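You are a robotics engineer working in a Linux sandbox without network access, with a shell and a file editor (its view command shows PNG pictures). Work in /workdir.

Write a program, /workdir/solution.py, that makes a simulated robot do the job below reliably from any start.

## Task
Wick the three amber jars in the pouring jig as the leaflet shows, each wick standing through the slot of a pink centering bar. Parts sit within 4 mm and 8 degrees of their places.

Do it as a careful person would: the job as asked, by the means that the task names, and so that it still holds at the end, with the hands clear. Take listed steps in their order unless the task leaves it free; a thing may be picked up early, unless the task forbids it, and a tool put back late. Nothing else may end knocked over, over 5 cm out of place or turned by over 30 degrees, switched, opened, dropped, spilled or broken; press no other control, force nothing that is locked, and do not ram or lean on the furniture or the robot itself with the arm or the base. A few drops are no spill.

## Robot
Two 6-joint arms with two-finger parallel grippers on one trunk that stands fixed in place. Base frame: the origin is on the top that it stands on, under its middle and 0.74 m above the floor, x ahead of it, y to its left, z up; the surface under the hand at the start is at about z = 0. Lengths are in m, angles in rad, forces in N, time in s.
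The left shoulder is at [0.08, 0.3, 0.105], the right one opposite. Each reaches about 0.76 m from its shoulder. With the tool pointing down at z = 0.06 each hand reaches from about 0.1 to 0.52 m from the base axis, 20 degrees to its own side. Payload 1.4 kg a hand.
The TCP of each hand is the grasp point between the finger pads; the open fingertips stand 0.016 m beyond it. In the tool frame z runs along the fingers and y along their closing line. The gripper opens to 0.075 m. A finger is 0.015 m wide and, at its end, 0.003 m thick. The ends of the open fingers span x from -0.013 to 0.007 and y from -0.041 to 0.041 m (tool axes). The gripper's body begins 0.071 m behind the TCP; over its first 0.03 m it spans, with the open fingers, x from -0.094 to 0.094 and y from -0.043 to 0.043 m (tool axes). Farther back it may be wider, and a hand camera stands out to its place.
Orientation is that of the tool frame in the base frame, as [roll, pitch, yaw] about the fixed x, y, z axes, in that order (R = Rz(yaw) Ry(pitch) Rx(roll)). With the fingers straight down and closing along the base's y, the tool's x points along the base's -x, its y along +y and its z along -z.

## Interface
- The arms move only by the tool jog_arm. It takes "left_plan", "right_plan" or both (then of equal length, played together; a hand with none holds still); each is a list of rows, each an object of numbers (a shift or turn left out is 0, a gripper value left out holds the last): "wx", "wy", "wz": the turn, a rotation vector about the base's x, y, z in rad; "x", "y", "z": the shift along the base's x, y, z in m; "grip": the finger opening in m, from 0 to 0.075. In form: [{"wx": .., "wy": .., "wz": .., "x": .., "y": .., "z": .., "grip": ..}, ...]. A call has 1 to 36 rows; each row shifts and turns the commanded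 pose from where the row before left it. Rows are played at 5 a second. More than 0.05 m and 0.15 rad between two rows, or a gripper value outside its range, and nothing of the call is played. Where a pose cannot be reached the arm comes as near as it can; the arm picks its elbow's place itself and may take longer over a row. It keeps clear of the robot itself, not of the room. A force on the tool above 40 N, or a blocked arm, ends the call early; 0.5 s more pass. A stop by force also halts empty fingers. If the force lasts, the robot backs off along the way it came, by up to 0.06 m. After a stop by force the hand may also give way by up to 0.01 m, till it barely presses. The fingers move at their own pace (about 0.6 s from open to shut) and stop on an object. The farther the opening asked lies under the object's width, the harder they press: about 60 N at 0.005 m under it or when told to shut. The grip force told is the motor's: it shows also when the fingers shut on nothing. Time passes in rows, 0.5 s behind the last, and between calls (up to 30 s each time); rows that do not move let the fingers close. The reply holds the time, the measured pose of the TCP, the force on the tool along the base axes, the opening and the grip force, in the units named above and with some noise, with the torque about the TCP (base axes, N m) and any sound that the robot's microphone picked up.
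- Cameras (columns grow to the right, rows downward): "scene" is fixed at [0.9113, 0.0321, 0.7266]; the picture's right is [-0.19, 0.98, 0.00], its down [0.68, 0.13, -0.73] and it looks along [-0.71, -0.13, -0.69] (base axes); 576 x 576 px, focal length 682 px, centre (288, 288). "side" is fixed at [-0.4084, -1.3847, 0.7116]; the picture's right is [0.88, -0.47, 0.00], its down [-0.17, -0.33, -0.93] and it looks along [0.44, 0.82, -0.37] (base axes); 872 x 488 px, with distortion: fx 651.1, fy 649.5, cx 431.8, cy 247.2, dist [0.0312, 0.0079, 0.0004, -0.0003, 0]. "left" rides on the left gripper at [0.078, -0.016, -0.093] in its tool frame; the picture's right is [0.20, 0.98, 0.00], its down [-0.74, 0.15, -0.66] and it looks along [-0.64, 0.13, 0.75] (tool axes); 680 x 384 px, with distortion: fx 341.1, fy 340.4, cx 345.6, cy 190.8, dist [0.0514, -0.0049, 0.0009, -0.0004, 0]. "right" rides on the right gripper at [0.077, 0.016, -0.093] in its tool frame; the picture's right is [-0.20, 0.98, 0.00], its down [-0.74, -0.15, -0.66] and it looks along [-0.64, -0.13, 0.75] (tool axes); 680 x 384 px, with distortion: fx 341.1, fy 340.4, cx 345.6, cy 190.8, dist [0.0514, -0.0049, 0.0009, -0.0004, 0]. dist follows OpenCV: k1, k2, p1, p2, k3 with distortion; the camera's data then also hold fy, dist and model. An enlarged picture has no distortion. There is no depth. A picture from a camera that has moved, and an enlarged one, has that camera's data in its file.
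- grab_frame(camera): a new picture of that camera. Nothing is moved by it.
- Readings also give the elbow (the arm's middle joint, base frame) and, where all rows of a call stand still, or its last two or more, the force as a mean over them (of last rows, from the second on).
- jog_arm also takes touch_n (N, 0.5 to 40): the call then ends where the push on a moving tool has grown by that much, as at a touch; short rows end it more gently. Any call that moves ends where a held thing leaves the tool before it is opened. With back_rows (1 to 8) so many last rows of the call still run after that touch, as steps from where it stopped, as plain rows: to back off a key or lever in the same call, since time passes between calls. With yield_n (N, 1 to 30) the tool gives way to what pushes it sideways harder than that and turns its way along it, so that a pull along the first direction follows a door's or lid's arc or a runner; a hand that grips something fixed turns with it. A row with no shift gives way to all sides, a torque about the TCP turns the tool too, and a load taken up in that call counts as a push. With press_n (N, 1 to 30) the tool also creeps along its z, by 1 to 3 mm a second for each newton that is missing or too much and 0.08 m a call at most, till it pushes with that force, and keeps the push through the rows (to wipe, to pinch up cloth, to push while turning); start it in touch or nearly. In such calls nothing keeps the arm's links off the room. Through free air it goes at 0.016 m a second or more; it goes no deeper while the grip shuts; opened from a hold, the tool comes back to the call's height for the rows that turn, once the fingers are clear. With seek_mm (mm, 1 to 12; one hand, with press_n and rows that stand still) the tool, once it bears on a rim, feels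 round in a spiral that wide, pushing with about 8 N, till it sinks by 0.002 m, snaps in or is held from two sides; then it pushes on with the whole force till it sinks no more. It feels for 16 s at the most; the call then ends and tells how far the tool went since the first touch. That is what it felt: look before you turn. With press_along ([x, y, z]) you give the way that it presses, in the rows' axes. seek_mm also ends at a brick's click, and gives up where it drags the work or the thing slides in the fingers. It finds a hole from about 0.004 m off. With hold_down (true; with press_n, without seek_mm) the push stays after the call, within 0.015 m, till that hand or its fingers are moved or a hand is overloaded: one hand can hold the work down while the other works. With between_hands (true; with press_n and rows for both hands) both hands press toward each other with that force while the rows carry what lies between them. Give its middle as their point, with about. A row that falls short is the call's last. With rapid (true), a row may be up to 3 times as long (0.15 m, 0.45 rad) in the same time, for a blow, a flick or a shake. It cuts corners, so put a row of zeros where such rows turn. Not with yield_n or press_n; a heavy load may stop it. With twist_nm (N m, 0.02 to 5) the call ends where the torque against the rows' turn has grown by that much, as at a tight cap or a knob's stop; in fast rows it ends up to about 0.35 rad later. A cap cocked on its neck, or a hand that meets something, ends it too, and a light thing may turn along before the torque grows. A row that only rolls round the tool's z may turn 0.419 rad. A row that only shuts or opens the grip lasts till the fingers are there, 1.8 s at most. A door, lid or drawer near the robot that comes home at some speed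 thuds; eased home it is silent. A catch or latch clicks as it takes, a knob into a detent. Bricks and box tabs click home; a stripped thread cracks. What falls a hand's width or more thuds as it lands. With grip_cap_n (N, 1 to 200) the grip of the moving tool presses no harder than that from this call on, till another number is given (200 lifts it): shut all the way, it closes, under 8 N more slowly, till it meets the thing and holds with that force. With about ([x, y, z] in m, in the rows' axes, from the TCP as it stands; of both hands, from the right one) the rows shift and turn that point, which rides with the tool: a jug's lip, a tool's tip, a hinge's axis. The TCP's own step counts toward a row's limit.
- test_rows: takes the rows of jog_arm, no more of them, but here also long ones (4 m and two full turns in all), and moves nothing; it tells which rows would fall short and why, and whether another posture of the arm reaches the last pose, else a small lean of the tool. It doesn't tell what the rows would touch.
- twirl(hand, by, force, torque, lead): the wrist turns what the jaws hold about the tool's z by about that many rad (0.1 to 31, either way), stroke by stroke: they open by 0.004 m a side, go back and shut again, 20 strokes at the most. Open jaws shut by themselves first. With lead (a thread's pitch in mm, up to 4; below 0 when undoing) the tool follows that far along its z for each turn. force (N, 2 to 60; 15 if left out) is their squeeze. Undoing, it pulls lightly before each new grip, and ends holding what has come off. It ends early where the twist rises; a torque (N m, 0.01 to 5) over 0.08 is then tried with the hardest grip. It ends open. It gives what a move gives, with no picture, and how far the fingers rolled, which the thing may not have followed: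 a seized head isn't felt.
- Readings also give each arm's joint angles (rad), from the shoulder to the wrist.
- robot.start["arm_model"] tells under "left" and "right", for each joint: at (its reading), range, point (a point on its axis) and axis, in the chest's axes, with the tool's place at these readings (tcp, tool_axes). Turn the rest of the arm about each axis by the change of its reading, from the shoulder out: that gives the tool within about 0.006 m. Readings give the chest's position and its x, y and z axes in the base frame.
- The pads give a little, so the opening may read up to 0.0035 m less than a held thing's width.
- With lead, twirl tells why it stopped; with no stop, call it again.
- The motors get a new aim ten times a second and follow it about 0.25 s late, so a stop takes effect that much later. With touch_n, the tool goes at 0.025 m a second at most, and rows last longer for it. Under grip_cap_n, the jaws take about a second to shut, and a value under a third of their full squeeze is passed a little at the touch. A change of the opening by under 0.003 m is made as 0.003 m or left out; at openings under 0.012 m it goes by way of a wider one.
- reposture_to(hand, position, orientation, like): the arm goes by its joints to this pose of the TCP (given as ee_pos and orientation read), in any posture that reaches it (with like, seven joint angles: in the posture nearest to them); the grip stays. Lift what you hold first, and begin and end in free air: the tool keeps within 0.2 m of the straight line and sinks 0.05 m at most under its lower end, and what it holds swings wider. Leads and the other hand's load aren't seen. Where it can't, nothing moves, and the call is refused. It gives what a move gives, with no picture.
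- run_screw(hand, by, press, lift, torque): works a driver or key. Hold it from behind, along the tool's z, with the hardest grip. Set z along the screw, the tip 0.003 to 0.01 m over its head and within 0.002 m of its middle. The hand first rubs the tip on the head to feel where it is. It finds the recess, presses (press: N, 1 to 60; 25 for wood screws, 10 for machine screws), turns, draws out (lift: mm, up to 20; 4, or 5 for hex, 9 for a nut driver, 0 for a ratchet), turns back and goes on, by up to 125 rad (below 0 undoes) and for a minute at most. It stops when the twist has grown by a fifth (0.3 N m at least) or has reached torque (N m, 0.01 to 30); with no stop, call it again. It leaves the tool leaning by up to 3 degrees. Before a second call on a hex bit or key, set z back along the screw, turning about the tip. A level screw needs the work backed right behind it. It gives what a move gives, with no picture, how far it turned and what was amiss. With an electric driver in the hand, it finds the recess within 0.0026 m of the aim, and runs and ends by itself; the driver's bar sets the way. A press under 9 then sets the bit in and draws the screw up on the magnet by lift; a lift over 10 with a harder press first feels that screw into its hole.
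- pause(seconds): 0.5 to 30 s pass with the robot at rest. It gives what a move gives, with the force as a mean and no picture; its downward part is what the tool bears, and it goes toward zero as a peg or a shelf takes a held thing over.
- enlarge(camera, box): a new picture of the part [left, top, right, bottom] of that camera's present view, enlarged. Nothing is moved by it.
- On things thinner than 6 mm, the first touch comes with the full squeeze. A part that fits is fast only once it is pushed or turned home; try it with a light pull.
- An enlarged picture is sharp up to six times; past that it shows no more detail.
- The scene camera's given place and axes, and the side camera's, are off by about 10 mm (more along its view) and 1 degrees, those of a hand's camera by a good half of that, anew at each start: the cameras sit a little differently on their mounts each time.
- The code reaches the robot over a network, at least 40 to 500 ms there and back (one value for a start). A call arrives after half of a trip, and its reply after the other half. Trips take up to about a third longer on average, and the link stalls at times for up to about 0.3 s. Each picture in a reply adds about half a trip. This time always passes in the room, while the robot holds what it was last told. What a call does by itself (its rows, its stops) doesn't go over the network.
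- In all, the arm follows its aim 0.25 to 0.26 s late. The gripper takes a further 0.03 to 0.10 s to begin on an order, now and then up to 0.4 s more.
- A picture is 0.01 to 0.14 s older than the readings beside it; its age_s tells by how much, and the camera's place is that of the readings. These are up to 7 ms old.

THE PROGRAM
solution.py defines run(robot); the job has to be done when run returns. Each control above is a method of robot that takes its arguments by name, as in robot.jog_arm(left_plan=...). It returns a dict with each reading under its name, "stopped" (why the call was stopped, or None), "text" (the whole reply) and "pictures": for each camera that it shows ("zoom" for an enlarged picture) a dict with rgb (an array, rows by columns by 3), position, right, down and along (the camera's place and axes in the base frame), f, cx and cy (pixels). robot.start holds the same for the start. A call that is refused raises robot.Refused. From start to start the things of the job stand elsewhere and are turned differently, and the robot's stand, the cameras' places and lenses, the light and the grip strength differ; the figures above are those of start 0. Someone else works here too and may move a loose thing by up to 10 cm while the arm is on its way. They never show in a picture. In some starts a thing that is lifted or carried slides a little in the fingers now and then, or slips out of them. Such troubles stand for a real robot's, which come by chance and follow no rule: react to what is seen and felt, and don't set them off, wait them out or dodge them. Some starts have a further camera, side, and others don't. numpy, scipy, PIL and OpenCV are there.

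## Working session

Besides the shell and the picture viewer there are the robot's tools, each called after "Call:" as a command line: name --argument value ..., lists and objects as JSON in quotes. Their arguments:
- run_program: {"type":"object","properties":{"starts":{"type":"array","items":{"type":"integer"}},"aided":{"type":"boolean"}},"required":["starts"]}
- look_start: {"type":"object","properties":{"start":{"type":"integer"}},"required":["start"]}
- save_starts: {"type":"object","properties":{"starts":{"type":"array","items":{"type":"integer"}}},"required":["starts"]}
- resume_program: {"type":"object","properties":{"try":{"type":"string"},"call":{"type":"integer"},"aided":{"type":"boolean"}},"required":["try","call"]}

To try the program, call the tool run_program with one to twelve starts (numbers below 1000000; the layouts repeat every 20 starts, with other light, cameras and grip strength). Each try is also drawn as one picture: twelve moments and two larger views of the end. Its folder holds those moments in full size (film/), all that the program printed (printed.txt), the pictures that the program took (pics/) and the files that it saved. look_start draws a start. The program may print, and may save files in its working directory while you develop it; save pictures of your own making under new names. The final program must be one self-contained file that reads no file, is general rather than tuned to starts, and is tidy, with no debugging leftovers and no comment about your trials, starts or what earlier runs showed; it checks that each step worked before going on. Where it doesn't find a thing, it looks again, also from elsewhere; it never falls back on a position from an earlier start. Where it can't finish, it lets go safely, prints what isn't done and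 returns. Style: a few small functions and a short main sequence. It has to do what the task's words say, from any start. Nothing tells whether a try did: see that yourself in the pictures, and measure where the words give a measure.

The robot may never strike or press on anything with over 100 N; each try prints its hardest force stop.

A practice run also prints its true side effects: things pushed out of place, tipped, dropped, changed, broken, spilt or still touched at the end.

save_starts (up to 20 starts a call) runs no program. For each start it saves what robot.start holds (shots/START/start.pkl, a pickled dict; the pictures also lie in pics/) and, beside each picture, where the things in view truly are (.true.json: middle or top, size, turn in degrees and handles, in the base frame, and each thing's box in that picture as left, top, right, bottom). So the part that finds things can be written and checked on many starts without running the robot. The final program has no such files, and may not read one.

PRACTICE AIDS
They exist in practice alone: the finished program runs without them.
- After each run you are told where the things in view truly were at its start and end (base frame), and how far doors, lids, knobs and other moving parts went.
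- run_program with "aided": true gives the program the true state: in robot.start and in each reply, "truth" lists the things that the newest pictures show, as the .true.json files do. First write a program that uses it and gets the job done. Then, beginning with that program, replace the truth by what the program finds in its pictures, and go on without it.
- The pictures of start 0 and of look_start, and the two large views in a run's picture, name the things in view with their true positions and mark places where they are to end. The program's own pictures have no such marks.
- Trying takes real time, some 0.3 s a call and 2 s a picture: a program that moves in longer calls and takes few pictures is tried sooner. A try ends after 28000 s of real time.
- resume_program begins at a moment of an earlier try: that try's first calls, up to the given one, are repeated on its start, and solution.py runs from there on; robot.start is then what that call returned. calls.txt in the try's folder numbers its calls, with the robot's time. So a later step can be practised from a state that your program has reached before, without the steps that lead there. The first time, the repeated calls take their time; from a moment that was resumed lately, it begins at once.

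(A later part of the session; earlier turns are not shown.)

```bash
cd /workdir; ls; wc -l src/*.py dev/*.py; cat src/a_geometry.py src/b_shapes.py
```

```text
dev
pics
runs
shots
solution.py
src
start0
view
   53 src/a_geometry.py
   96 src/b_shapes.py
  238 src/c_vision.py
   90 src/d_chain.py
  163 src/e_arm.py
   57 src/f_kinds.py
   77 src/g_finding.py
   36 dev/exp1.py
   57 dev/exp2.py
   45 dev/exp3.py
   44 dev/kin.py
   20 dev/t1.py
   63 dev/t2.py
   80 dev/t3.py
   34 dev/t4.py
   26 dev/t5.py
   34 dev/t6.py
   16 dev/t7.py
   33 dev/t8.py
   38 dev/tools.py
 1300 total
import itertools

import cv2
import numpy as np
from numpy.linalg import inv, norm
from scipy.spatial import ConvexHull
from scipy.spatial.transform import Rotation

MM, DEG = 0.001, np.pi / 180
X, Y, Z = np.eye(3)


# ---------------------------------------------------------------- poses

def rot(vector):
    return cv2.Rodrigues(np.array(vector, float))[0]


def rotvec(R):
    return Rotation.from_matrix(R[:3, :3]).as_rotvec()


def pose(place=(0, 0, 0), R=np.eye(3)):
    T = np.eye(4)
    T[:3, :3], T[:3, 3] = R, place
    return T


def from_twist(twist):
    return pose(twist[:3], rot(twist[3:]))


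def to_twist(T):
    return np.r_[T[:3, 3], rotvec(T)]


def apply(T, points):
    return np.asarray(points) @ T[:3, :3].T + T[:3, 3]


def shifted(T, shift):
    return pose(T[:3, 3] + shift, T[:3, :3])


def unit(v):
    return v / (norm(v, axis=-1, keepdims=True) + 1e-12)


def spread(mm, degrees):
    """Covariance of a twist from its standard deviations."""
    return np.diag(np.r_[np.ones(3) * mm * MM, np.ones(3) * degrees * DEG] ** 2)


# ---------------------------------------------------------------- shapes (mm)

SHARP, ROUND, HOLE, PLAIN = range(4)


class Shape:
    """Convex solids of one colour, with points along their edges.

    An edge row holds: point, tangent, the normals of its two faces, kind.
    The last `plain` solids have no colour to go by.
    """

    def __init__(self, colour, solids, spacing=2.0, holes=(), plain=0):
        self.colour = colour
        self.corners = [np.array(solid, float) * MM for solid in solids]
        self.planes, rows = [], list(holes)
        for index, corners in enumerate(self.corners):
            hull = ConvexHull(corners)
            self.planes.append(np.unique(hull.equations.round(6), axis=0))
            for i, k in itertools.product(range(len(hull.simplices)), range(3)):
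                j = hull.neighbors[i, k]
                n1, n2 = hull.equations[[i, j], :3]
                if i < j and n1 @ n2 < 1 - 1e-6:
                    a, b = corners[np.delete(hull.simplices[i], k)] / MM
                    kind = PLAIN if index >= len(solids) - plain else ROUND if n1 @ n2 > 0.9 else SHARP
                    rows += edge(a, b, n1, n2, kind, spacing)
        self.edges = np.array(rows)
        self.cloud = np.unique(np.vstack([*self.corners, self.edges[::len(rows) // 120 + 1, :3]]), axis=0)
        self.middle = (self.cloud.min(0) + self.cloud.max(0)) / 2
        self.radius = norm(self.cloud - self.middle, axis=1).max()

    def distance(self, points):
        """A lower bound of each point's distance from the shape; below 0 inside it."""
        return np.min([(points @ planes[:, :3].T + planes[:, 3]).max(-1) for planes in self.planes], 0)


def edge(a, b, n1, n2, kind, spacing):
    a, b = np.array(a, float), np.array(b, float)
    count = max(1, round(norm(b - a) / spacing))
    return [np.r_[(a + (b - a) * (i + 0.5) / count) * MM, unit(b - a), n1, n2, kind] for i in range(count)]


def box(xs, ys, zs):
    return list(itertools.product(xs, ys, zs))


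def ring(radius, z, count=60):
    return [(radius * np.cos(a), radius * np.sin(a), z) for a in np.arange(count) * 2 * np.pi / count]


def mouth(x, radius, z, chamfer):
    """The edges of a round, chamfered hole in a top face."""
    rows = []
    for out in np.array(ring(1, 0)):
        along, slope = np.cross(Z, out), unit(Z - out)
        rows.append(np.r_[(x * X + radius * out + (z - chamfer) * Z) * MM, along, slope, -out, HOLE])
        rows.append(np.r_[(x * X + (radius + chamfer) * out + z * Z) * MM, along, Z, slope, ROUND])
    return rows


def slot(half_x, half_y, z):
    """The edges of an oblong hole in a face that looks along the sign of z."""
    corners = [np.array([sx * half_x, sy * half_y, z]) for sx, sy in ((1, 1), (-1, 1), (-1, -1), (1, -1))]
    return [row for a, b in zip(corners, corners[1:] + corners[:1])
            for row in edge(a, b, np.sign(z) * Z, -unit((a + b) * (X + Y)), HOLE, 1.0)]


POCKETS = (-88, 0, 88)
JIG = Shape('wood', [box((-135, 135), (-42, 42), (0, 22))], 3.0,
            [row for x in POCKETS for row in mouth(x, 28.7, 22, 1.6)])
BOARD = Shape('grey', [box((-250, 250), (-65, 215), (-12, 0))], 8.0)
JAR = Shape('amber', [ring(28, -30) + ring(28, 30)], 3.0)
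WICK = Shape('wick', [box((-0.9, 0.9), (-6.35, 6.35), (-39, 46)), box((-11, 11), (-11, 11), (-46, -45))], 1.5, plain=1)
BOSS = [(x, np.clip(y, -12, 12), z) for x, y, z in ring(24.4, -3) + ring(24, -8) if abs(y) < 12.5]
BAR = Shape('pink', [box((-38, 38), (-12, 12), (-3, 8)), BOSS], 2.0, slot(1.8, 7.4, 8) + slot(3.7, 9.4, -8))


def finger(side):
    levels = [(13.3, 6.6, -5.3, 0, 2.8), (-13.4, 6.7, -28.1, 0.75, 7.5), (-55, 7, -66.3, 3.5, 24.7), (-78, 8, -86, 3, 26)]
    cuts = [box((near, far), (side * inner, side * outer), (z,)) for z, near, far, inner, outer in levels]
    shape = Shape('black', [a + b for a, b in zip(cuts, cuts[1:])], 1.5)
    height, steep, kind = shape.edges[:, 2], np.abs(shape.edges[:, 5]) > 0.3, shape.edges[:, 12]
    shape.edges = shape.edges[(steep | (height > 0.012)) & (height > -0.05) & (kind == SHARP)]
    return shape


FINGERS = {side: finger(side) for side in (1, -1)}
PALM = Shape('black', [box((-94, 10), (-46, 46), (-102, -71)), box((-76, -10), (-33, 33), (-200, -102)),
                       box((-120, -76), (-33, 33), (-200, -135))], 10)
CAMERA = Shape('black', [box((-15, 15), (-15, 15), (-27, 2))], 6)
LINK = Shape('white', [box((-35, 35), (-40, 40), (-35, 290))], 15)
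SHOULDER = Shape('black', [ring(42, 0, 12) + ring(42, 135, 12)], 15)
TRUNK = Shape('black', [ring(55, 0, 12) + ring(55, 90, 12), box((-25, 25), (-25, 25), (90, 700))], 20)
LEAFLET = Shape('white', [box((-260, 260), (238, 450), (-12,)) + box((-260, 260), (365, 390), (255,))], 20)
```

```bash
cd /workdir; cat src/c_vision.py src/d_chain.py
```

```text
# ---------------------------------------------------------------- vision

class Body:
    """Something with a pose. With a covariance the pose may be fitted; with a parent it rides on that."""

    def __init__(self, T, shape=None, cov=None, parent=None):
        self.shape, self.parent = shape, parent
        self.expect(T, cov)

    def expect(self, T, cov):
        self.local, self.prior, self.cov, self.doubt = T, T, cov, cov

    @property
    def T(self):
        return self.local if self.parent is None else self.parent.T @ self.local

    def chain(self):
        return [self] + (self.parent.chain() if self.parent else [])


def ramp(value, low, high):
    return np.clip((value - low) / (high - low), 0, 1)


def colour_map(rgb, colour):
    """How well each pixel fits a named colour, from 0 to 1."""
    hue, sat, value = cv2.split(cv2.cvtColor(rgb, cv2.COLOR_RGB2HSV))
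    hue = (hue + 90) % 360 - 90
    sat = sat * value / (value + 0.03)
    if colour == 'pink':
        return ramp(hue, -65, -50) * ramp(hue, 0, -8) * ramp(sat, 0.15, 0.3)
    if colour == 'amber':
        return ramp(hue, -15, -5) * ramp(hue, 37, 29) * ramp(sat, 0.3, 0.6)
    if colour == 'wick':
        return ramp(hue, 3, 12) * ramp(hue, 38, 31) * ramp(sat, 0.3, 0.55)
    if colour == 'wood':
        return ramp(hue, 22, 30) * ramp(hue, 60, 50) * ramp(sat, 0.15, 0.35)
    if colour == 'black':
        return ramp(value, 0.6, 0.2) * ramp(sat * value, 0.15, 0.08)
    return ramp(sat, 0.3, 0.12) * ramp(value, 0.1, 0.25)


class View(Body):
    """A picture without distortion, with the pose of its camera and what may block its sight."""

    def __init__(self, picture, T, cov=None, parent=None, blockers=()):
        super().__init__(T, None, cov, parent)
        self.focal = np.array([picture['f'], picture.get('fy', picture['f'])])
        self.centre = np.array([picture['cx'], picture['cy']]) - 0.5
        rgb = np.asarray(picture['rgb'], np.float32) / 255
        if 'dist' in picture:
            K = np.array([[self.focal[0], 0, self.centre[0]], [0, self.focal[1], self.centre[1]], [0, 0, 1]])
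            rgb = cv2.undistort(rgb, K, np.array(picture['dist'], float))
        self.border = np.array([20, 10] if 'dist' in picture else [0, 0])
        self.rgb = cv2.GaussianBlur(rgb, (0, 0), 0.6)
        self.size = np.array(rgb.shape[1::-1])
        self.blockers, self.layers = list(blockers), {}

    def project(self, points):
        local = apply(inv(self.T), points)
        depth = np.maximum(local[..., 2], 1e-3)
        return local[..., :2] / depth[..., None] * self.focal + self.centre, depth

    def inside(self, pixels, margin=5):
        return np.all((pixels > self.border + margin) & (pixels < self.size - 1 - self.border - margin), axis=-1)

    def sees(self, points, others, but=None):
        """Which points lie in the picture with nothing known before them."""
        pixels, depth = self.project(points)
        eye, seen = self.T[:3, 3], self.inside(pixels) & (depth > 0.02)
        rays, distance = unit(points - eye), norm(points - eye, axis=1)
        for body in [*self.blockers, *others]:
            if body is not but:
                seen[seen] = first_hit(eye, rays[seen], body, MM) > distance[seen] - 0.002
        return seen

    def sample(self, colour, pixels, blur=0):
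        """Red, green, blue and the fit to the colour at a table of pixels."""
        level = max(0, round(np.log2(max(blur, 0.1)) + 1))
        if (colour, level) not in self.layers:
            layer = np.dstack([np.sqrt(self.rgb + 0.02), colour_map(self.rgb, colour)])
            self.layers[colour, level] = cv2.GaussianBlur(layer, (0, 0), 2.0 ** (level - 1)) if level else layer
        return cv2.remap(self.layers[colour, level], pixels.astype(np.float32), None, cv2.INTER_LINEAR,
                         borderMode=cv2.BORDER_REPLICATE)


def first_hit(origin, rays, body, grow=0.0):
    """How far each ray runs before it enters the body."""
    back = inv(body.T)
    origin, rays = apply(back, origin), rays @ back[:3, :3].T
    nearest = np.full(len(rays), np.inf)
    offset = body.shape.middle - origin
    close = np.flatnonzero(offset @ offset - np.maximum(rays @ offset, 0) ** 2 < (body.shape.radius + 2 * grow) ** 2)
    for planes in body.shape.planes if len(close) else []:
        rate = rays[close] @ planes[:, :3].T
        run = (grow - planes[:, :3] @ origin - planes[:, 3]) / np.where(np.abs(rate) < 1e-9, 1e-9, rate)
        enter, leave = np.where(rate < 0, run, 0).max(1), np.where(rate >= 0, run, np.inf).min(1)
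        nearest[close] = np.minimum(nearest[close], np.where(enter < leave, enter, np.inf))
    return nearest


class Contour:
    """The edges of a thing that a view should show, and the colour steps found near them."""

    def __init__(self, view, thing, others):
        self.view, self.thing = view, thing
        rows, T, eye = thing.shape.edges, thing.T, view.T[:3, 3]
        points, kind = apply(T, rows[:, :3]), rows[:, 12]
        tangent, n1, n2 = (rows[:, i:i + 3] @ T[:3, :3].T for i in (3, 6, 9))
        rays = unit(points - eye)
        front1, front2 = np.sum(n1 * rays, 1) < 0, np.sum(n2 * rays, 1) < 0
        pixels, depth = view.project(points)
        keep = np.where(kind == ROUND, front1 != front2, np.where(kind == HOLE, front1, front1 | front2))
        keep = np.flatnonzero(keep & view.inside(pixels) & (depth > 0.02) & (norm(np.cross(tangent, rays), axis=1) > 0.2))
        distance = norm(points - eye, axis=1)
        keep = keep[first_hit(eye, rays[keep], thing) > distance[keep] - 0.004]
        self.possible = len(keep)
        keep = keep[view.sees(points[keep], others, thing)]
        out = unit(np.cross(tangent[keep], rays[keep]))
        out *= np.sign(np.sum(out * (n1 + n2)[keep], 1))[:, None]
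        self.local, self.pixels = rows[keep, :3], pixels[keep]
        self.scale = view.focal[0] / depth[keep]
        along = view.project(points[keep] + 1e-4 * tangent[keep])[0] - self.pixels
        self.normal = unit(along[:, ::-1] * (1, -1))
        self.normal *= np.sign(np.sum(self.normal * (view.project(points[keep] + 1e-4 * out)[0] - self.pixels), 1))[:, None]
        beside = unit(points[keep] + 0.5 * MM * out - eye)
        self.hole, self.plain = kind[keep] == HOLE, kind[keep] == PLAIN
        self.outline = np.isinf(first_hit(eye, beside, thing)) & ~self.plain

    def scan(self, span):
        """Finds the colour steps within span (m) of each edge point, and weighs them."""
        self.span = np.maximum(span * self.scale, 2.5)
        step = self.span / 12
        offsets = step[:, None] * np.arange(-18, 19)
        across = self.pixels[:, None] + offsets[..., None] * self.normal[:, None]
        along = self.normal[:, None, ::-1] * (1, -1) * np.maximum(step, 1.2)[:, None, None]
        profile = np.mean([self.view.sample(self.thing.shape.colour, across + k * along, np.median(step))
                           for k in (-1, 0, 1)], 0)
        slope = (profile[:, 4:, :3] - profile[:, :-4, :3])[:, 3:-3]
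        light = slope.mean(2)
        strength = np.sqrt(light ** 2 + 3 * np.sum((slope - light[..., None]) ** 2, 2))
        before, here, after = strength[:, :-2], strength[:, 1:-1], strength[:, 2:]
        peak = (here >= before) & (here > after)
        self.found = offsets[:, 6:-6] + step[:, None] * peak * (after - before) / (4 * here - 2 * before - 2 * after + 1e-9)
        inner, outer = profile[:, :-12, 3], profile[:, 12:, 3]
        fits = np.where(self.outline[:, None], 0.15 + 0.35 * inner + 0.5 * np.clip(inner - outer, 0, 1), 0.1 + 0.4 * inner)
        fits = np.where(self.hole[:, None], 0.1 + 0.7 * (light[:, 1:-1] < 0), fits)
        fits[self.plain] = 0.4
        self.weight = peak * fits * here ** 2 / (here ** 2 + 0.04 ** 2) * np.sqrt(here / (here.max(1, keepdims=True) + 1e-9))

    def match(self, width):
        """Per edge point: the miss in pixels, its trust, and how the miss grows as the point moves."""
        points = apply(self.thing.T, self.local)
        pixels, depth = self.view.project(points)
        misses = self.found - np.sum((pixels - self.pixels) * self.normal, 1)[:, None]
        likely = self.weight * np.exp(-0.5 * (misses / (width * self.span[:, None])) ** 2)
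        rows, best = np.arange(len(points)), likely.argmax(1)
        gain = self.normal * self.view.focal
        gain = np.c_[gain, -np.sum(gain * (pixels - self.view.centre) / self.view.focal, 1)] / depth[:, None]
        return misses[rows, best], likely[rows, best], points, gain @ self.view.T[:3, :3].T


def contours(pairs, others):
    return [c for c in (Contour(view, thing, others) for view, thing in pairs) if len(c.local) > 3]


def refine(bodies, pairs, others, spans):
    """Moves the bodies till the edges of each (view, thing) pair lie on those in the picture."""
    size = 6 * len(bodies)
    for span in spans:
        seen = contours(pairs, others)
        for contour in seen:
            contour.scan(span * MM)
        for width in (0.6, 0.45, 0.33, 0.25):
            stiffness, pull = np.zeros((size, size)), np.zeros(size)
            for contour in seen:
                miss, trust, points, gain = contour.match(width)
                J = np.zeros((len(miss), size))
                for i, body in enumerate(bodies):
                    sign = (body in contour.thing.chain()) - (body in contour.view.chain())
                    R, origin = body.T[:3, :3], body.T[:3, 3]
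                    J[:, 6 * i:6 * i + 6] = sign * np.c_[gain @ R, np.cross(points - origin, gain) @ R]
                noise = 1.0 + (0.3 * MM * contour.scale) ** 2 + (0.2 * contour.span) ** 2
                weight = trust / (trust + 0.15) / noise
                stiffness += J.T @ (J * weight[:, None])
                pull += J.T @ (miss * weight)
            for i, body in enumerate(bodies):
                part, hold = slice(6 * i, 6 * i + 6), inv(body.cov)
                stiffness[part, part] += hold
                pull[part] -= hold @ to_twist(inv(body.prior) @ body.local)
            for body, twist in zip(bodies, np.linalg.solve(stiffness, pull).reshape(-1, 6)):
                body.local = body.local @ from_twist(twist)
    for i, body in enumerate(bodies):
        body.doubt = inv(stiffness)[6 * i:6 * i + 6, 6 * i:6 * i + 6]


def search(body, pairs, others, spans, tries=600):
    """Draws poses of one body about its prior and homes in on the one whose outlines part the colours best."""
    rng, cov = np.random.default_rng(0), body.cov
    for span in spans:
        twists = rng.multivariate_normal(np.zeros(6), cov, tries, method='cholesky')
        twists[0] = 0
        turns = Rotation.from_rotvec(twists[:, 3:]).as_matrix()
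        off = twists + to_twist(inv(body.prior) @ body.local)
        scores, count = np.zeros(tries), 1
        for c in contours(pairs, others):
            pick = np.flatnonzero(c.outline)[::max(1, c.outline.sum() // 120)]
            if not len(pick):
                continue
            points = apply(inv(body.T) @ c.thing.T, c.local[pick])
            if body in c.thing.chain():
                points = points @ turns.transpose(0, 2, 1) + twists[:, None, :3]
            else:
                points = (points - twists[:, None, :3]) @ turns
            pixels = c.view.project(apply(body.T, points))[0]
            reach = max(span * MM * np.median(c.scale), 1.5)
            inner, outer = (c.view.sample(c.thing.shape.colour, pixels + k * reach * c.normal[pick], 0.6 * reach)[..., 3]
                            for k in (-1, 1))
            scores += np.sum((inner - outer) * c.view.inside(pixels, 0), 1)
            count += len(pick)
        scores = scores / count - 0.004 * np.sum(off @ inv(body.cov) * off, 1)
        best = twists[np.argsort(-scores)[:tries // 25]]
        body.local = body.local @ from_twist(best[:5].mean(0))
        cov = np.cov(best.T) + 0.15 * cov


def agreement(pairs, others):
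    """How well the pictures bear out the outlines (0 to 1), and the share of the edges that is in sight."""
    trusts, shown, possible = [[0.0]], 0, 1
    for view, thing in pairs:
        c = Contour(view, thing, others)
        shown, possible = shown + len(c.local), possible + c.possible
        if len(c.local) > 3:
            c.scan(2 * MM)
            trusts.append(c.match(0.3)[1][c.outline | c.hole])
    return np.concatenate(trusts).mean(), shown / possible


# ---------------------------------------------------------------- kinematics

JOINTS = [0, 1, 3, 4, 5, 6]
ERROR_SIZES = np.r_[[2.5 * DEG] * 6,                          # joint zeros
                    0.02, 0.015, 0.008, [1 * DEG] * 3,        # the arm's foot
                    [0.7 * DEG] * 6,                          # sag per N m
                    [0.7 * MM] * 3, [0.2 * DEG] * 3,          # the tool
                    [0.5 * MM] * 3, [0.12 * DEG] * 3]         # the rest, which holds near one posture only


def tool_down(heading, pitch=0.0):
    """Fingers down, the camera looking along the heading, the tips swung ahead by the pitch."""
    return rot(heading * Z) @ rot(-pitch * Y) @ np.diag([-1.0, 1, -1])


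class Chain:
    """An arm's kinematics, with errors (joint zeros, base, tool, sag) that are learnt from its camera."""

    def __init__(self, start, side):
        model, chest = start['arm_model'][side], np.array(start['chest position'])
        self.at, self.limits = np.array(model['at'])[JOINTS], np.array(model['range'])[JOINTS]
        self.points, self.axes = np.array(model['point'])[JOINTS] + chest, unit(np.array(model['axis'])[JOINTS])
        self.tool = pose(model['tcp'] + chest, Rotation.from_matrix(np.array(model['tool_axes']).T).as_matrix())
        self.errors, self.cov = np.zeros(30), np.diag(ERROR_SIZES ** 2)

    def frames(self, q, base=np.eye(4)):
        """Tool poses, joint points and joint axes for rows of joint angles."""
        T, points, axes = np.tile(base, (len(q), 1, 1)), [], []
        for angle, point, axis in zip((q - self.at).T, self.points, self.axes):
            points.append(T[:, :3, :3] @ point + T[:, :3, 3])
            axes.append(T[:, :3, :3] @ axis)
            step = np.tile(np.eye(4), (len(q), 1, 1))
            step[:, :3, :3] = Rotation.from_rotvec(np.outer(angle, axis)).as_matrix()
            step[:, :3, 3] = point - step[:, :3, :3] @ point
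            T = T @ step
        return T @ self.tool, np.stack(points, 1), np.stack(axes, 1)

    def true_frames(self, q, errors=None):
        zeros, base, sag, tool, rest = (self.errors if errors is None else errors).reshape(5, 6)
        T, points, axes = self.frames(q + zeros)
        lever = (T @ [-0.03, 0, -0.12, 1])[:, None, :3] - points
        load = np.sum(np.cross(lever, -12 * Z) * axes, -1)
        foot = pose(self.points[0])
        T, points, axes = self.frames(q + zeros + sag * load, foot @ from_twist(base) @ inv(foot))
        return T @ from_twist(tool + rest), points, axes

    def solve(self, poses, frames=None, near=None):
        """Joint angles for tool poses, and how far they stay from their limits (below 0: out of reach)."""
        poses, frames = np.reshape(poses, (-1, 4, 4)), frames or self.true_frames
        wrist = (poses @ [-0.04, 0, -0.17, 1])[:, :2] - self.points[0, :2]
        bearing = np.arctan2(wrist[:, 1], wrist[:, 0])
        roll = (np.arctan2(-poses[:, 0, 1], poses[:, 1, 1]) - bearing + np.pi) % (2 * np.pi) - np.pi
        q = np.tile(self.at if near is None else near, (len(poses), 1))
        if near is None:
            q[:, 0], q[:, 5] = bearing * self.axes[0, 2], roll * np.sign(self.axes[5, 2])
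        for _ in range(25):
            T, points, axes = frames(q)
            turn = Rotation.from_matrix(poses[:, :3, :3] @ T[:, :3, :3].transpose(0, 2, 1)).as_rotvec()
            miss = np.c_[poses[:, :3, 3] - T[:, :3, 3], 0.3 * turn]
            if np.abs(miss).max() < 1e-5:
                break
            J = np.concatenate([np.cross(axes, T[:, None, :3, 3] - points), 0.3 * axes], -1)
            step = np.linalg.solve(J @ J.transpose(0, 2, 1) + 1e-5 * np.eye(6), J @ miss[..., None])[..., 0]
            q = q + step * 0.5 / np.maximum(np.abs(step).max(1, keepdims=True), 0.5)
        margin = np.minimum(q - self.limits[:, 0], self.limits[:, 1] - q).min(1)
        return q, np.where(np.abs(miss).max(1) < 2e-4, margin, -1)

    def predict(self, q):
        """The true tool pose, its covariance, and its slopes by the errors."""
        T = self.true_frames(q[None])[0][0]
        slopes = np.transpose([to_twist(inv(T) @ self.true_frames(q[None], self.errors + step)[0][0]) / 1e-4
                               for step in 1e-4 * np.eye(30)])
        return T, slopes @ self.cov @ slopes.T + spread(0.15, 0.04), slopes

    def learn(self, q, hand):
        """Kalman step from a hand that was fitted to pictures with predict() as its prior."""
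        T, cov, slopes = self.predict(q)
        gain = self.cov @ slopes.T @ inv(cov)
        change = gain @ to_twist(inv(T) @ hand.T)
        self.cov = self.cov - gain @ (cov - hand.doubt) @ gain.T
        self.cov += np.diag((0.002 * ERROR_SIZES) ** 2) + np.diag((0.03 * change) ** 2)
        self.errors = self.errors + change

    def forget(self, turned):
        """Lets the posture-bound errors fade as the joints turn."""
        keep = np.r_[np.ones(24), np.full(6, np.exp(-turned / 0.6))]
        self.errors = self.errors * keep
        self.cov = self.cov * np.outer(keep, keep) + np.diag((1 - keep ** 2) * ERROR_SIZES ** 2)
```

```bash
cd /workdir; cat src/e_arm.py src/f_kinds.py src/g_finding.py
```

```text
# ---------------------------------------------------------------- arms

OPEN = 0.075
TIPS = np.array([0, 0, 0.013])


class Trouble(Exception):
    """A step did not work out."""


def camera_pose(picture):
    axes = np.column_stack([picture['right'], picture['down'], picture['along']])
    return pose(picture['position'], Rotation.from_matrix(axes).as_matrix())


def clearance(parts, obstacles, enough=0.03):
    """About the least distance between any of the parts and any obstacle or the table."""
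    least = enough
    placed = [(other.shape, other.T) for other in obstacles]
    middles = np.array([apply(T, shape.middle) for shape, T in placed]).reshape(-1, 3)
    radii = np.array([shape.radius for shape, _ in placed])
    for part in parts:
        here = part.T
        least = min(least, apply(here, part.shape.cloud)[:, 2].min())
        for i in np.flatnonzero(norm(middles - apply(here, part.shape.middle), axis=1) - radii - part.shape.radius < least):
            shape, T = placed[i]
            between = inv(T) @ here
            least = min(least, shape.distance(apply(between, part.shape.cloud)).min(),
                        part.shape.distance(apply(inv(between), shape.cloud)).min())
    return least


def rows_between(start, end, stride):
    shift, turn = end[:3, 3] - start[:3, 3], rotvec(end[:3, :3] @ start[:3, :3].T)
    count = int(max(norm(shift) / stride, norm(turn) / 0.12)) + 1
    return [dict(zip(('x', 'y', 'z', 'wx', 'wy', 'wz'), (np.r_[shift, turn] / count).tolist())) for _ in range(count)]


class Arm:
    """One arm, moved by true tool poses in the jig's world."""

    def __init__(self, cell, side, start):
        self.cell, self.side, self.sign = cell, side, 1 if side == 'left' else -1
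        self.chain, self.q, self.load, self.station = Chain(start, side), None, None, None
        self.read(start)
        self.mount = inv(self.reading) @ camera_pose(start['pictures'][side])
        self.shoulder = Body(pose(self.chain.points[0] * (X + Y)), SHOULDER)

    def read(self, reply):
        value = lambda name: reply[f'{self.side}_{name}']
        self.reading = pose(value('ee_pos'), Rotation.from_euler('xyz', value('orientation')).as_matrix())
        self.gap = value('finger_gap')
        q = self.chain.solve(self.reading, self.chain.frames, np.array(value('joint angles'))[JOINTS])[0][0]
        self.chain.forget(0 if self.q is None else norm(q - self.q))
        self.q = q
        self.renew()

    def renew(self):
        T, cov, _ = self.chain.predict(self.q)
        self.hand = Body(T, cov=cov)
        if self.load:
            self.load.parent = self.hand

    def learn(self):
        self.chain.learn(self.q, self.hand)
        self.renew()

    def parts(self, hand, gap):
        """Two fingers, palm and camera of the hand."""
        fingers = [Body(pose(side * gap / 2 * Y), shape, parent=hand) for side, shape in FINGERS.items()]
        return fingers + [Body(np.eye(4), PALM, parent=hand), Body(self.mount, CAMERA, parent=hand)]

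    def links(self):
        _, (points,), (axes,) = self.chain.true_frames(self.q[None])
        lines = [(points[i], unit(points[i + 1] - points[i])) for i in (1, 2)]
        return [Body(pose(at, np.column_stack([np.cross(axes[1], way), axes[1], way])), LINK) for at, way in lines]

    def bearing(self, point):
        return np.arctan2(*(point - self.chain.points[0])[1::-1])

    def reachable(self, T):
        """The pose, leaned outward no more than it takes to reach it."""
        axis = rot(self.bearing(T[:3, 3]) * Z) @ -Y
        poses = [pose(T[:3, 3], rot(axis * lean * DEG) @ T[:3, :3]) for lean in range(0, 60, 3)]
        margin = self.chain.solve(poses)[1]
        return poses[np.argmax(np.minimum(margin, 4 * DEG))]

    def aimed(self, point, heading, pitch, distance):
        """The tool pose whose camera sees the point just past the fingertips."""
        R, eye = tool_down(heading, pitch), self.mount[:3, 3]
        return pose(point - R @ (eye + distance * unit(1.6 * TIPS - eye)), R)

    def jog(self, rows, **options):
        """Plays rows; returns why they were stopped, if they were."""
        for first in range(0, len(rows), 36):
            reply = self.cell.robot.jog_arm(**{self.side + '_plan': rows[first:first + 36]}, **options)
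            for arm in self.cell.arms:
                arm.read(reply)
            if self.load and self.gap < 0.5 * self.load.width:
                raise Trouble(f'the {self.load.kind.name} slipped out of the fingers')
            if reply['stopped']:
                return reply['stopped']

    def follow(self, path, stride=0.025, **options):
        poses = [self.reading, *self.chain.frames(np.array(path))[0]]
        return self.jog([row for a, b in zip(poses, poses[1:]) for row in rows_between(a, b, stride)], **options)

    def step(self, T, stride=0.008, **options):
        """A short straight move."""
        q, margin = self.chain.solve(T, near=self.q)
        if margin[0] < -2 * DEG:
            raise Trouble(f'the {self.side} arm cannot reach its aim')
        return self.follow(q, stride, **options)

    def settle(self, T, within=0.6 * MM, tries=5):
        """Corrects what the soft joints fell short by."""
        for _ in range(tries):
            miss = to_twist(inv(T) @ self.hand.T)
            if norm(miss[:3]) < within and norm(miss[3:]) < 15 * within:
                break
            if self.step(T):
                raise Trouble(f'the {self.side} arm was stopped')

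    def grip(self, gap):
        self.jog([{'grip': float(gap)}, {'x': 0.0}])

    def room(self, T, gap, obstacles, load=None):
        hand = Body(T)
        carried = [Body(load.local, load.shape, parent=hand)] if load else []
        return clearance(self.parts(hand, gap) + carried, obstacles)

    def route(self, goal, height):
        """Joint angles along a way up to the height, across, and down to the goal."""
        legs = []
        for T in (self.hand.T, goal):
            rises = np.linspace(0, max(height - T[2, 3], 0), int(max(height - T[2, 3], 0) / 0.02) + 2)[1:]
            legs.append(self.chain.solve([self.reachable(shifted(T, rise * Z)) for rise in rises])[0])
        count = int(np.abs(legs[1][-1] - legs[0][-1]).max() / 0.07) + 2
        return np.vstack([legs[0][:-1], np.linspace(legs[0][-1], legs[1][-1], count), legs[1][-2::-1],
                          self.chain.solve(goal)[0]])

    def travel(self, goal, lowest=0.0):
        """Goes to the goal by the lowest way that keeps clear of everything known."""
        if self.chain.solve(goal)[1][0] < -2 * DEG:
            raise Trouble(f'the {self.side} arm cannot reach its aim')
        obstacles = self.cell.obstacles(self, self.load)
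        room = lambda T: self.room(T, self.gap, obstacles, self.load)
        ends = [(T[:3, 3], room(T)) for T in (self.hand.T, goal)]
        best = None
        for height in np.arange(max(lowest, min(self.hand.T[2, 3], goal[2, 3])), 0.33, 0.025):
            path = self.route(goal, height)
            poses = self.chain.true_frames(path)[0]
            lack = max(min(0.018, *(gap + 0.3 * norm(T[:3, 3] - at) - MM for at, gap in ends)) - room(T) for T in poses)
            if best is None or lack < best[0] - MM:
                best = lack, path
            if lack <= 0:
                break
        if best[0] > 0.012:
            raise Trouble(f'the {self.side} arm finds no free way')
        if self.follow(best[1]):
            raise Trouble(f'the {self.side} arm was stopped on its way')


# ---------------------------------------------------------------- the parts

class Kind:
    """One sort of part: how it looks, rests, is gripped and goes into its place. Lengths come in mm."""

    def __init__(self, name, shape, probes, rests, turns, seat, entry, within, grasps, others):
        self.name, self.shape, self.probes = name, shape, np.array(probes) * MM
        self.rests = [rot(np.array(turn) * DEG) for turn in rests]
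        self.turns = [pose(R=rot(2 * np.pi * i / turns * Z)) for i in range(turns)]
        self.seat, self.entry, self.within = seat * MM, entry * MM, within * MM
        self.grasps, self.others = grasps, others

    def resting(self, R, x, y, ground):
        return pose((x, y, ground - (self.shape.cloud @ R[2]).min()), R)


class Grasp:
    """The tool's pose in a part's frame, from where the fingertips touch it (mm)."""

    def __init__(self, touch, pitch, width, gap, cost, turn=(0, 0, 0)):
        R = rot(np.array(turn) * DEG) @ tool_down(0, pitch * DEG)
        self.T = pose(np.array(touch) * MM - R @ TIPS, R)
        self.width, self.gap, self.cost = width * MM, gap * MM, cost


JARS = Kind('jar', JAR, probes=[(0, 0, 0), (0, 0, -18), (0, 0, 18), (16, 0, 0), (-16, 0, 0), (0, 16, 0), (0, -16, 0)],
            rests=[(0, 0, 0), (0, 90, 0)], turns=24, seat=37, entry=23, within=2.5,
            grasps=[Grasp((0, 0, 4), pitch, 56, 75, abs(pitch - 10) / 30) for pitch in (0, 10, 20, 30, 45, 55, -45)],
            others=[])
WICKS = Kind('wick', WICK, probes=[(0, 0, z) for z in (-30, -12, 6, 24, 40)],
             rests=[(0, 0, 0), (0, 96, 0), (93, 0, 0)], turns=2, seat=58, entry=63, within=2.0,
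             grasps=[Grasp((0, 0, 29), pitch, 1.8, 22, abs(pitch - 20) / 30, (0, 0, 90)) for pitch in (10, 15, 20, 25, 30, 35, 45, 55)],
             others=[Grasp((0, 0, 5), pitch, 12.7, 30, 0, (0, 0, 0)) for pitch in (45, 55, -45)])
BARS = Kind('bar', BAR, probes=[(x, y, 2) for x in (-30, -15, 15, 30) for y in (-5, 5)],
            rests=[(0, 0, 0), (90, 0, 0), (180, 0, 0)], turns=2, seat=70, entry=45, within=2.5,
            grasps=[Grasp((0, 0, -1), pitch, 24, 40, abs(pitch - 10) / 30) for pitch in (-10, 0, 10, 15, 20, 25, 30)],
            others=[Grasp((0, 2, 0), pitch, 16, 32, 0, (-90, 0, 0)) for pitch in (-10, 0, 15)])
KINDS = JARS, WICKS, BARS


class Thing(Body):
    """A jar, wick or bar."""

    def __init__(self, kind, T):
        super().__init__(T, kind.shape)
        self.kind, self.width = kind, None
        self.loosen(T, 5)

    def loosen(self, T, mm):
        """Expects it to rest near this pose; a wick that stands is plumb."""
        if self.kind is WICKS and T[2, 2] > 0.995:
            T = pose(T[:3, 3], rot(np.arctan2(T[1, 0], T[0, 0]) * Z))
            self.expect(T, spread(np.array([mm, mm, 1]), np.array([0.7, 0.7, 4 * mm])))
        else:
            self.expect(T, spread(mm, 2 * mm))


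# ---------------------------------------------------------------- finding things

def votes(colour, points, views, others):
    """How well the points have the colour, over the views that see them, and in how many views they lie."""
    total, count = np.zeros(len(points)), np.zeros(len(points))
    for view in views:
        seen = np.flatnonzero(view.sees(points, others))
        if len(seen):
            pixels, depth = view.project(points[seen])
            reach = max(1, round(0.004 * view.focal[0] / np.median(depth)))
            fit = cv2.dilate(colour_map(view.rgb, colour), np.ones((2 * reach + 1,) * 2))
            total[seen] += fit[tuple(pixels.round().astype(int).T[::-1])]
            count[seen] += 1
    return total / (count + 0.3)


def guesses(shape, probes, rests, ground, views, others, count):
    """The likeliest resting poses by colour alone: per spot, the best heading for each way of resting."""
    spots = np.array([(x, y, 0) for x in np.arange(0.08, 0.55, 0.006) for y in np.arange(-0.48, 0.48, 0.006)])
    spots[:, 2] = ground(spots)
    headings = [rot(angle * DEG * Z) for angle in range(0, 360, 15)]
    scores, poses = [], []
    for rest in rests:
        middles = spots - (shape.cloud @ rest[2]).min() * Z
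        alive = np.flatnonzero(votes(shape.colour, middles + rest @ probes[0] * Z, views, others) > 0.25)
        table = np.zeros((len(spots), len(headings)))
        if len(alive):
            points = middles[alive, None, None] + np.array([probes @ (turn @ rest).T for turn in headings])
            table[alive] = votes(shape.colour, points.reshape(-1, 3), views, others).reshape(points.shape[:3]).mean(2)
        scores.append(table.max(1))
        poses.append((middles, table.argmax(1), rest))
    scores, found = np.array(scores), []
    while len(found) < count and scores.max() > 0.35:
        near = norm(spots - spots[scores.max(0).argmax()], axis=1) < 0.022
        tops = [np.argmax(row * near) for row in scores]
        found.append([pose(middles[i], headings[best[i]] @ rest)
                      for row, i, (middles, best, rest) in zip(scores, tops, poses) if row[i] > 0.7 * scores.max()])
        scores[:, near] = 0
    return found


def best_views(thing, views, others, count=3):
    """The views that show most of the thing, largest."""
    points = apply(thing.T, thing.shape.cloud)
    worth = [view.sees(points, others, thing).mean() ** 2 / np.sqrt(view.project(points)[1].mean() / view.focal[0])
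             for view in views]
    return [views[i] for i in np.argsort(worth)[::-1][:count] if worth[i] > 0.15 * max(worth) + 1]


def fit_loosely(thing, views, others):
    """Fits a thing that may be some millimetres off; returns how well it then agrees."""
    pairs = [(view, thing) for view in best_views(thing, views, others)]
    search(thing, pairs, others, [4, 3, 2, 1.5, 1])
    thing.prior = thing.local
    refine([thing], pairs, others, [3, 2, 1.5])
    return agreement(pairs, others)[0]


def find(cell, kind, views):
    """Adds the things of a kind that the views show and that are not known yet."""
    missing = 3 - len(cell.all(kind))
    for poses in guesses(kind.shape, kind.probes, kind.rests, cell.ground, views, cell.solids(), missing + 3):
        if len(cell.all(kind)) == 3:
            break
        if kind is BARS:
            poses += [pose(T[:3, 3], rot(np.pi * Z) @ T[:3, :3]) for T in poses if abs(T[2, 2]) < 0.5]
        if kind is WICKS:
            poses += [pose(T[:3, 3], rot(angle * DEG * Z) @ T[:3, :3]) for T in poses if T[2, 2] > 0.5 for angle in (45, 90, 135)]
        tried = [Thing(kind, T) for T in poses]
        scores = [fit_loosely(thing, views, cell.solids()) for thing in tried]
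        thing = tried[np.argmax(scores)]
        apart = all(norm(thing.T[:3, 3] - other.T[:3, 3]) > kind.shape.radius / 3 for other in cell.all(kind))
        if max(scores) > BELIEF and apart:
            cell.things.append(thing)


BELIEF = 0.3
```

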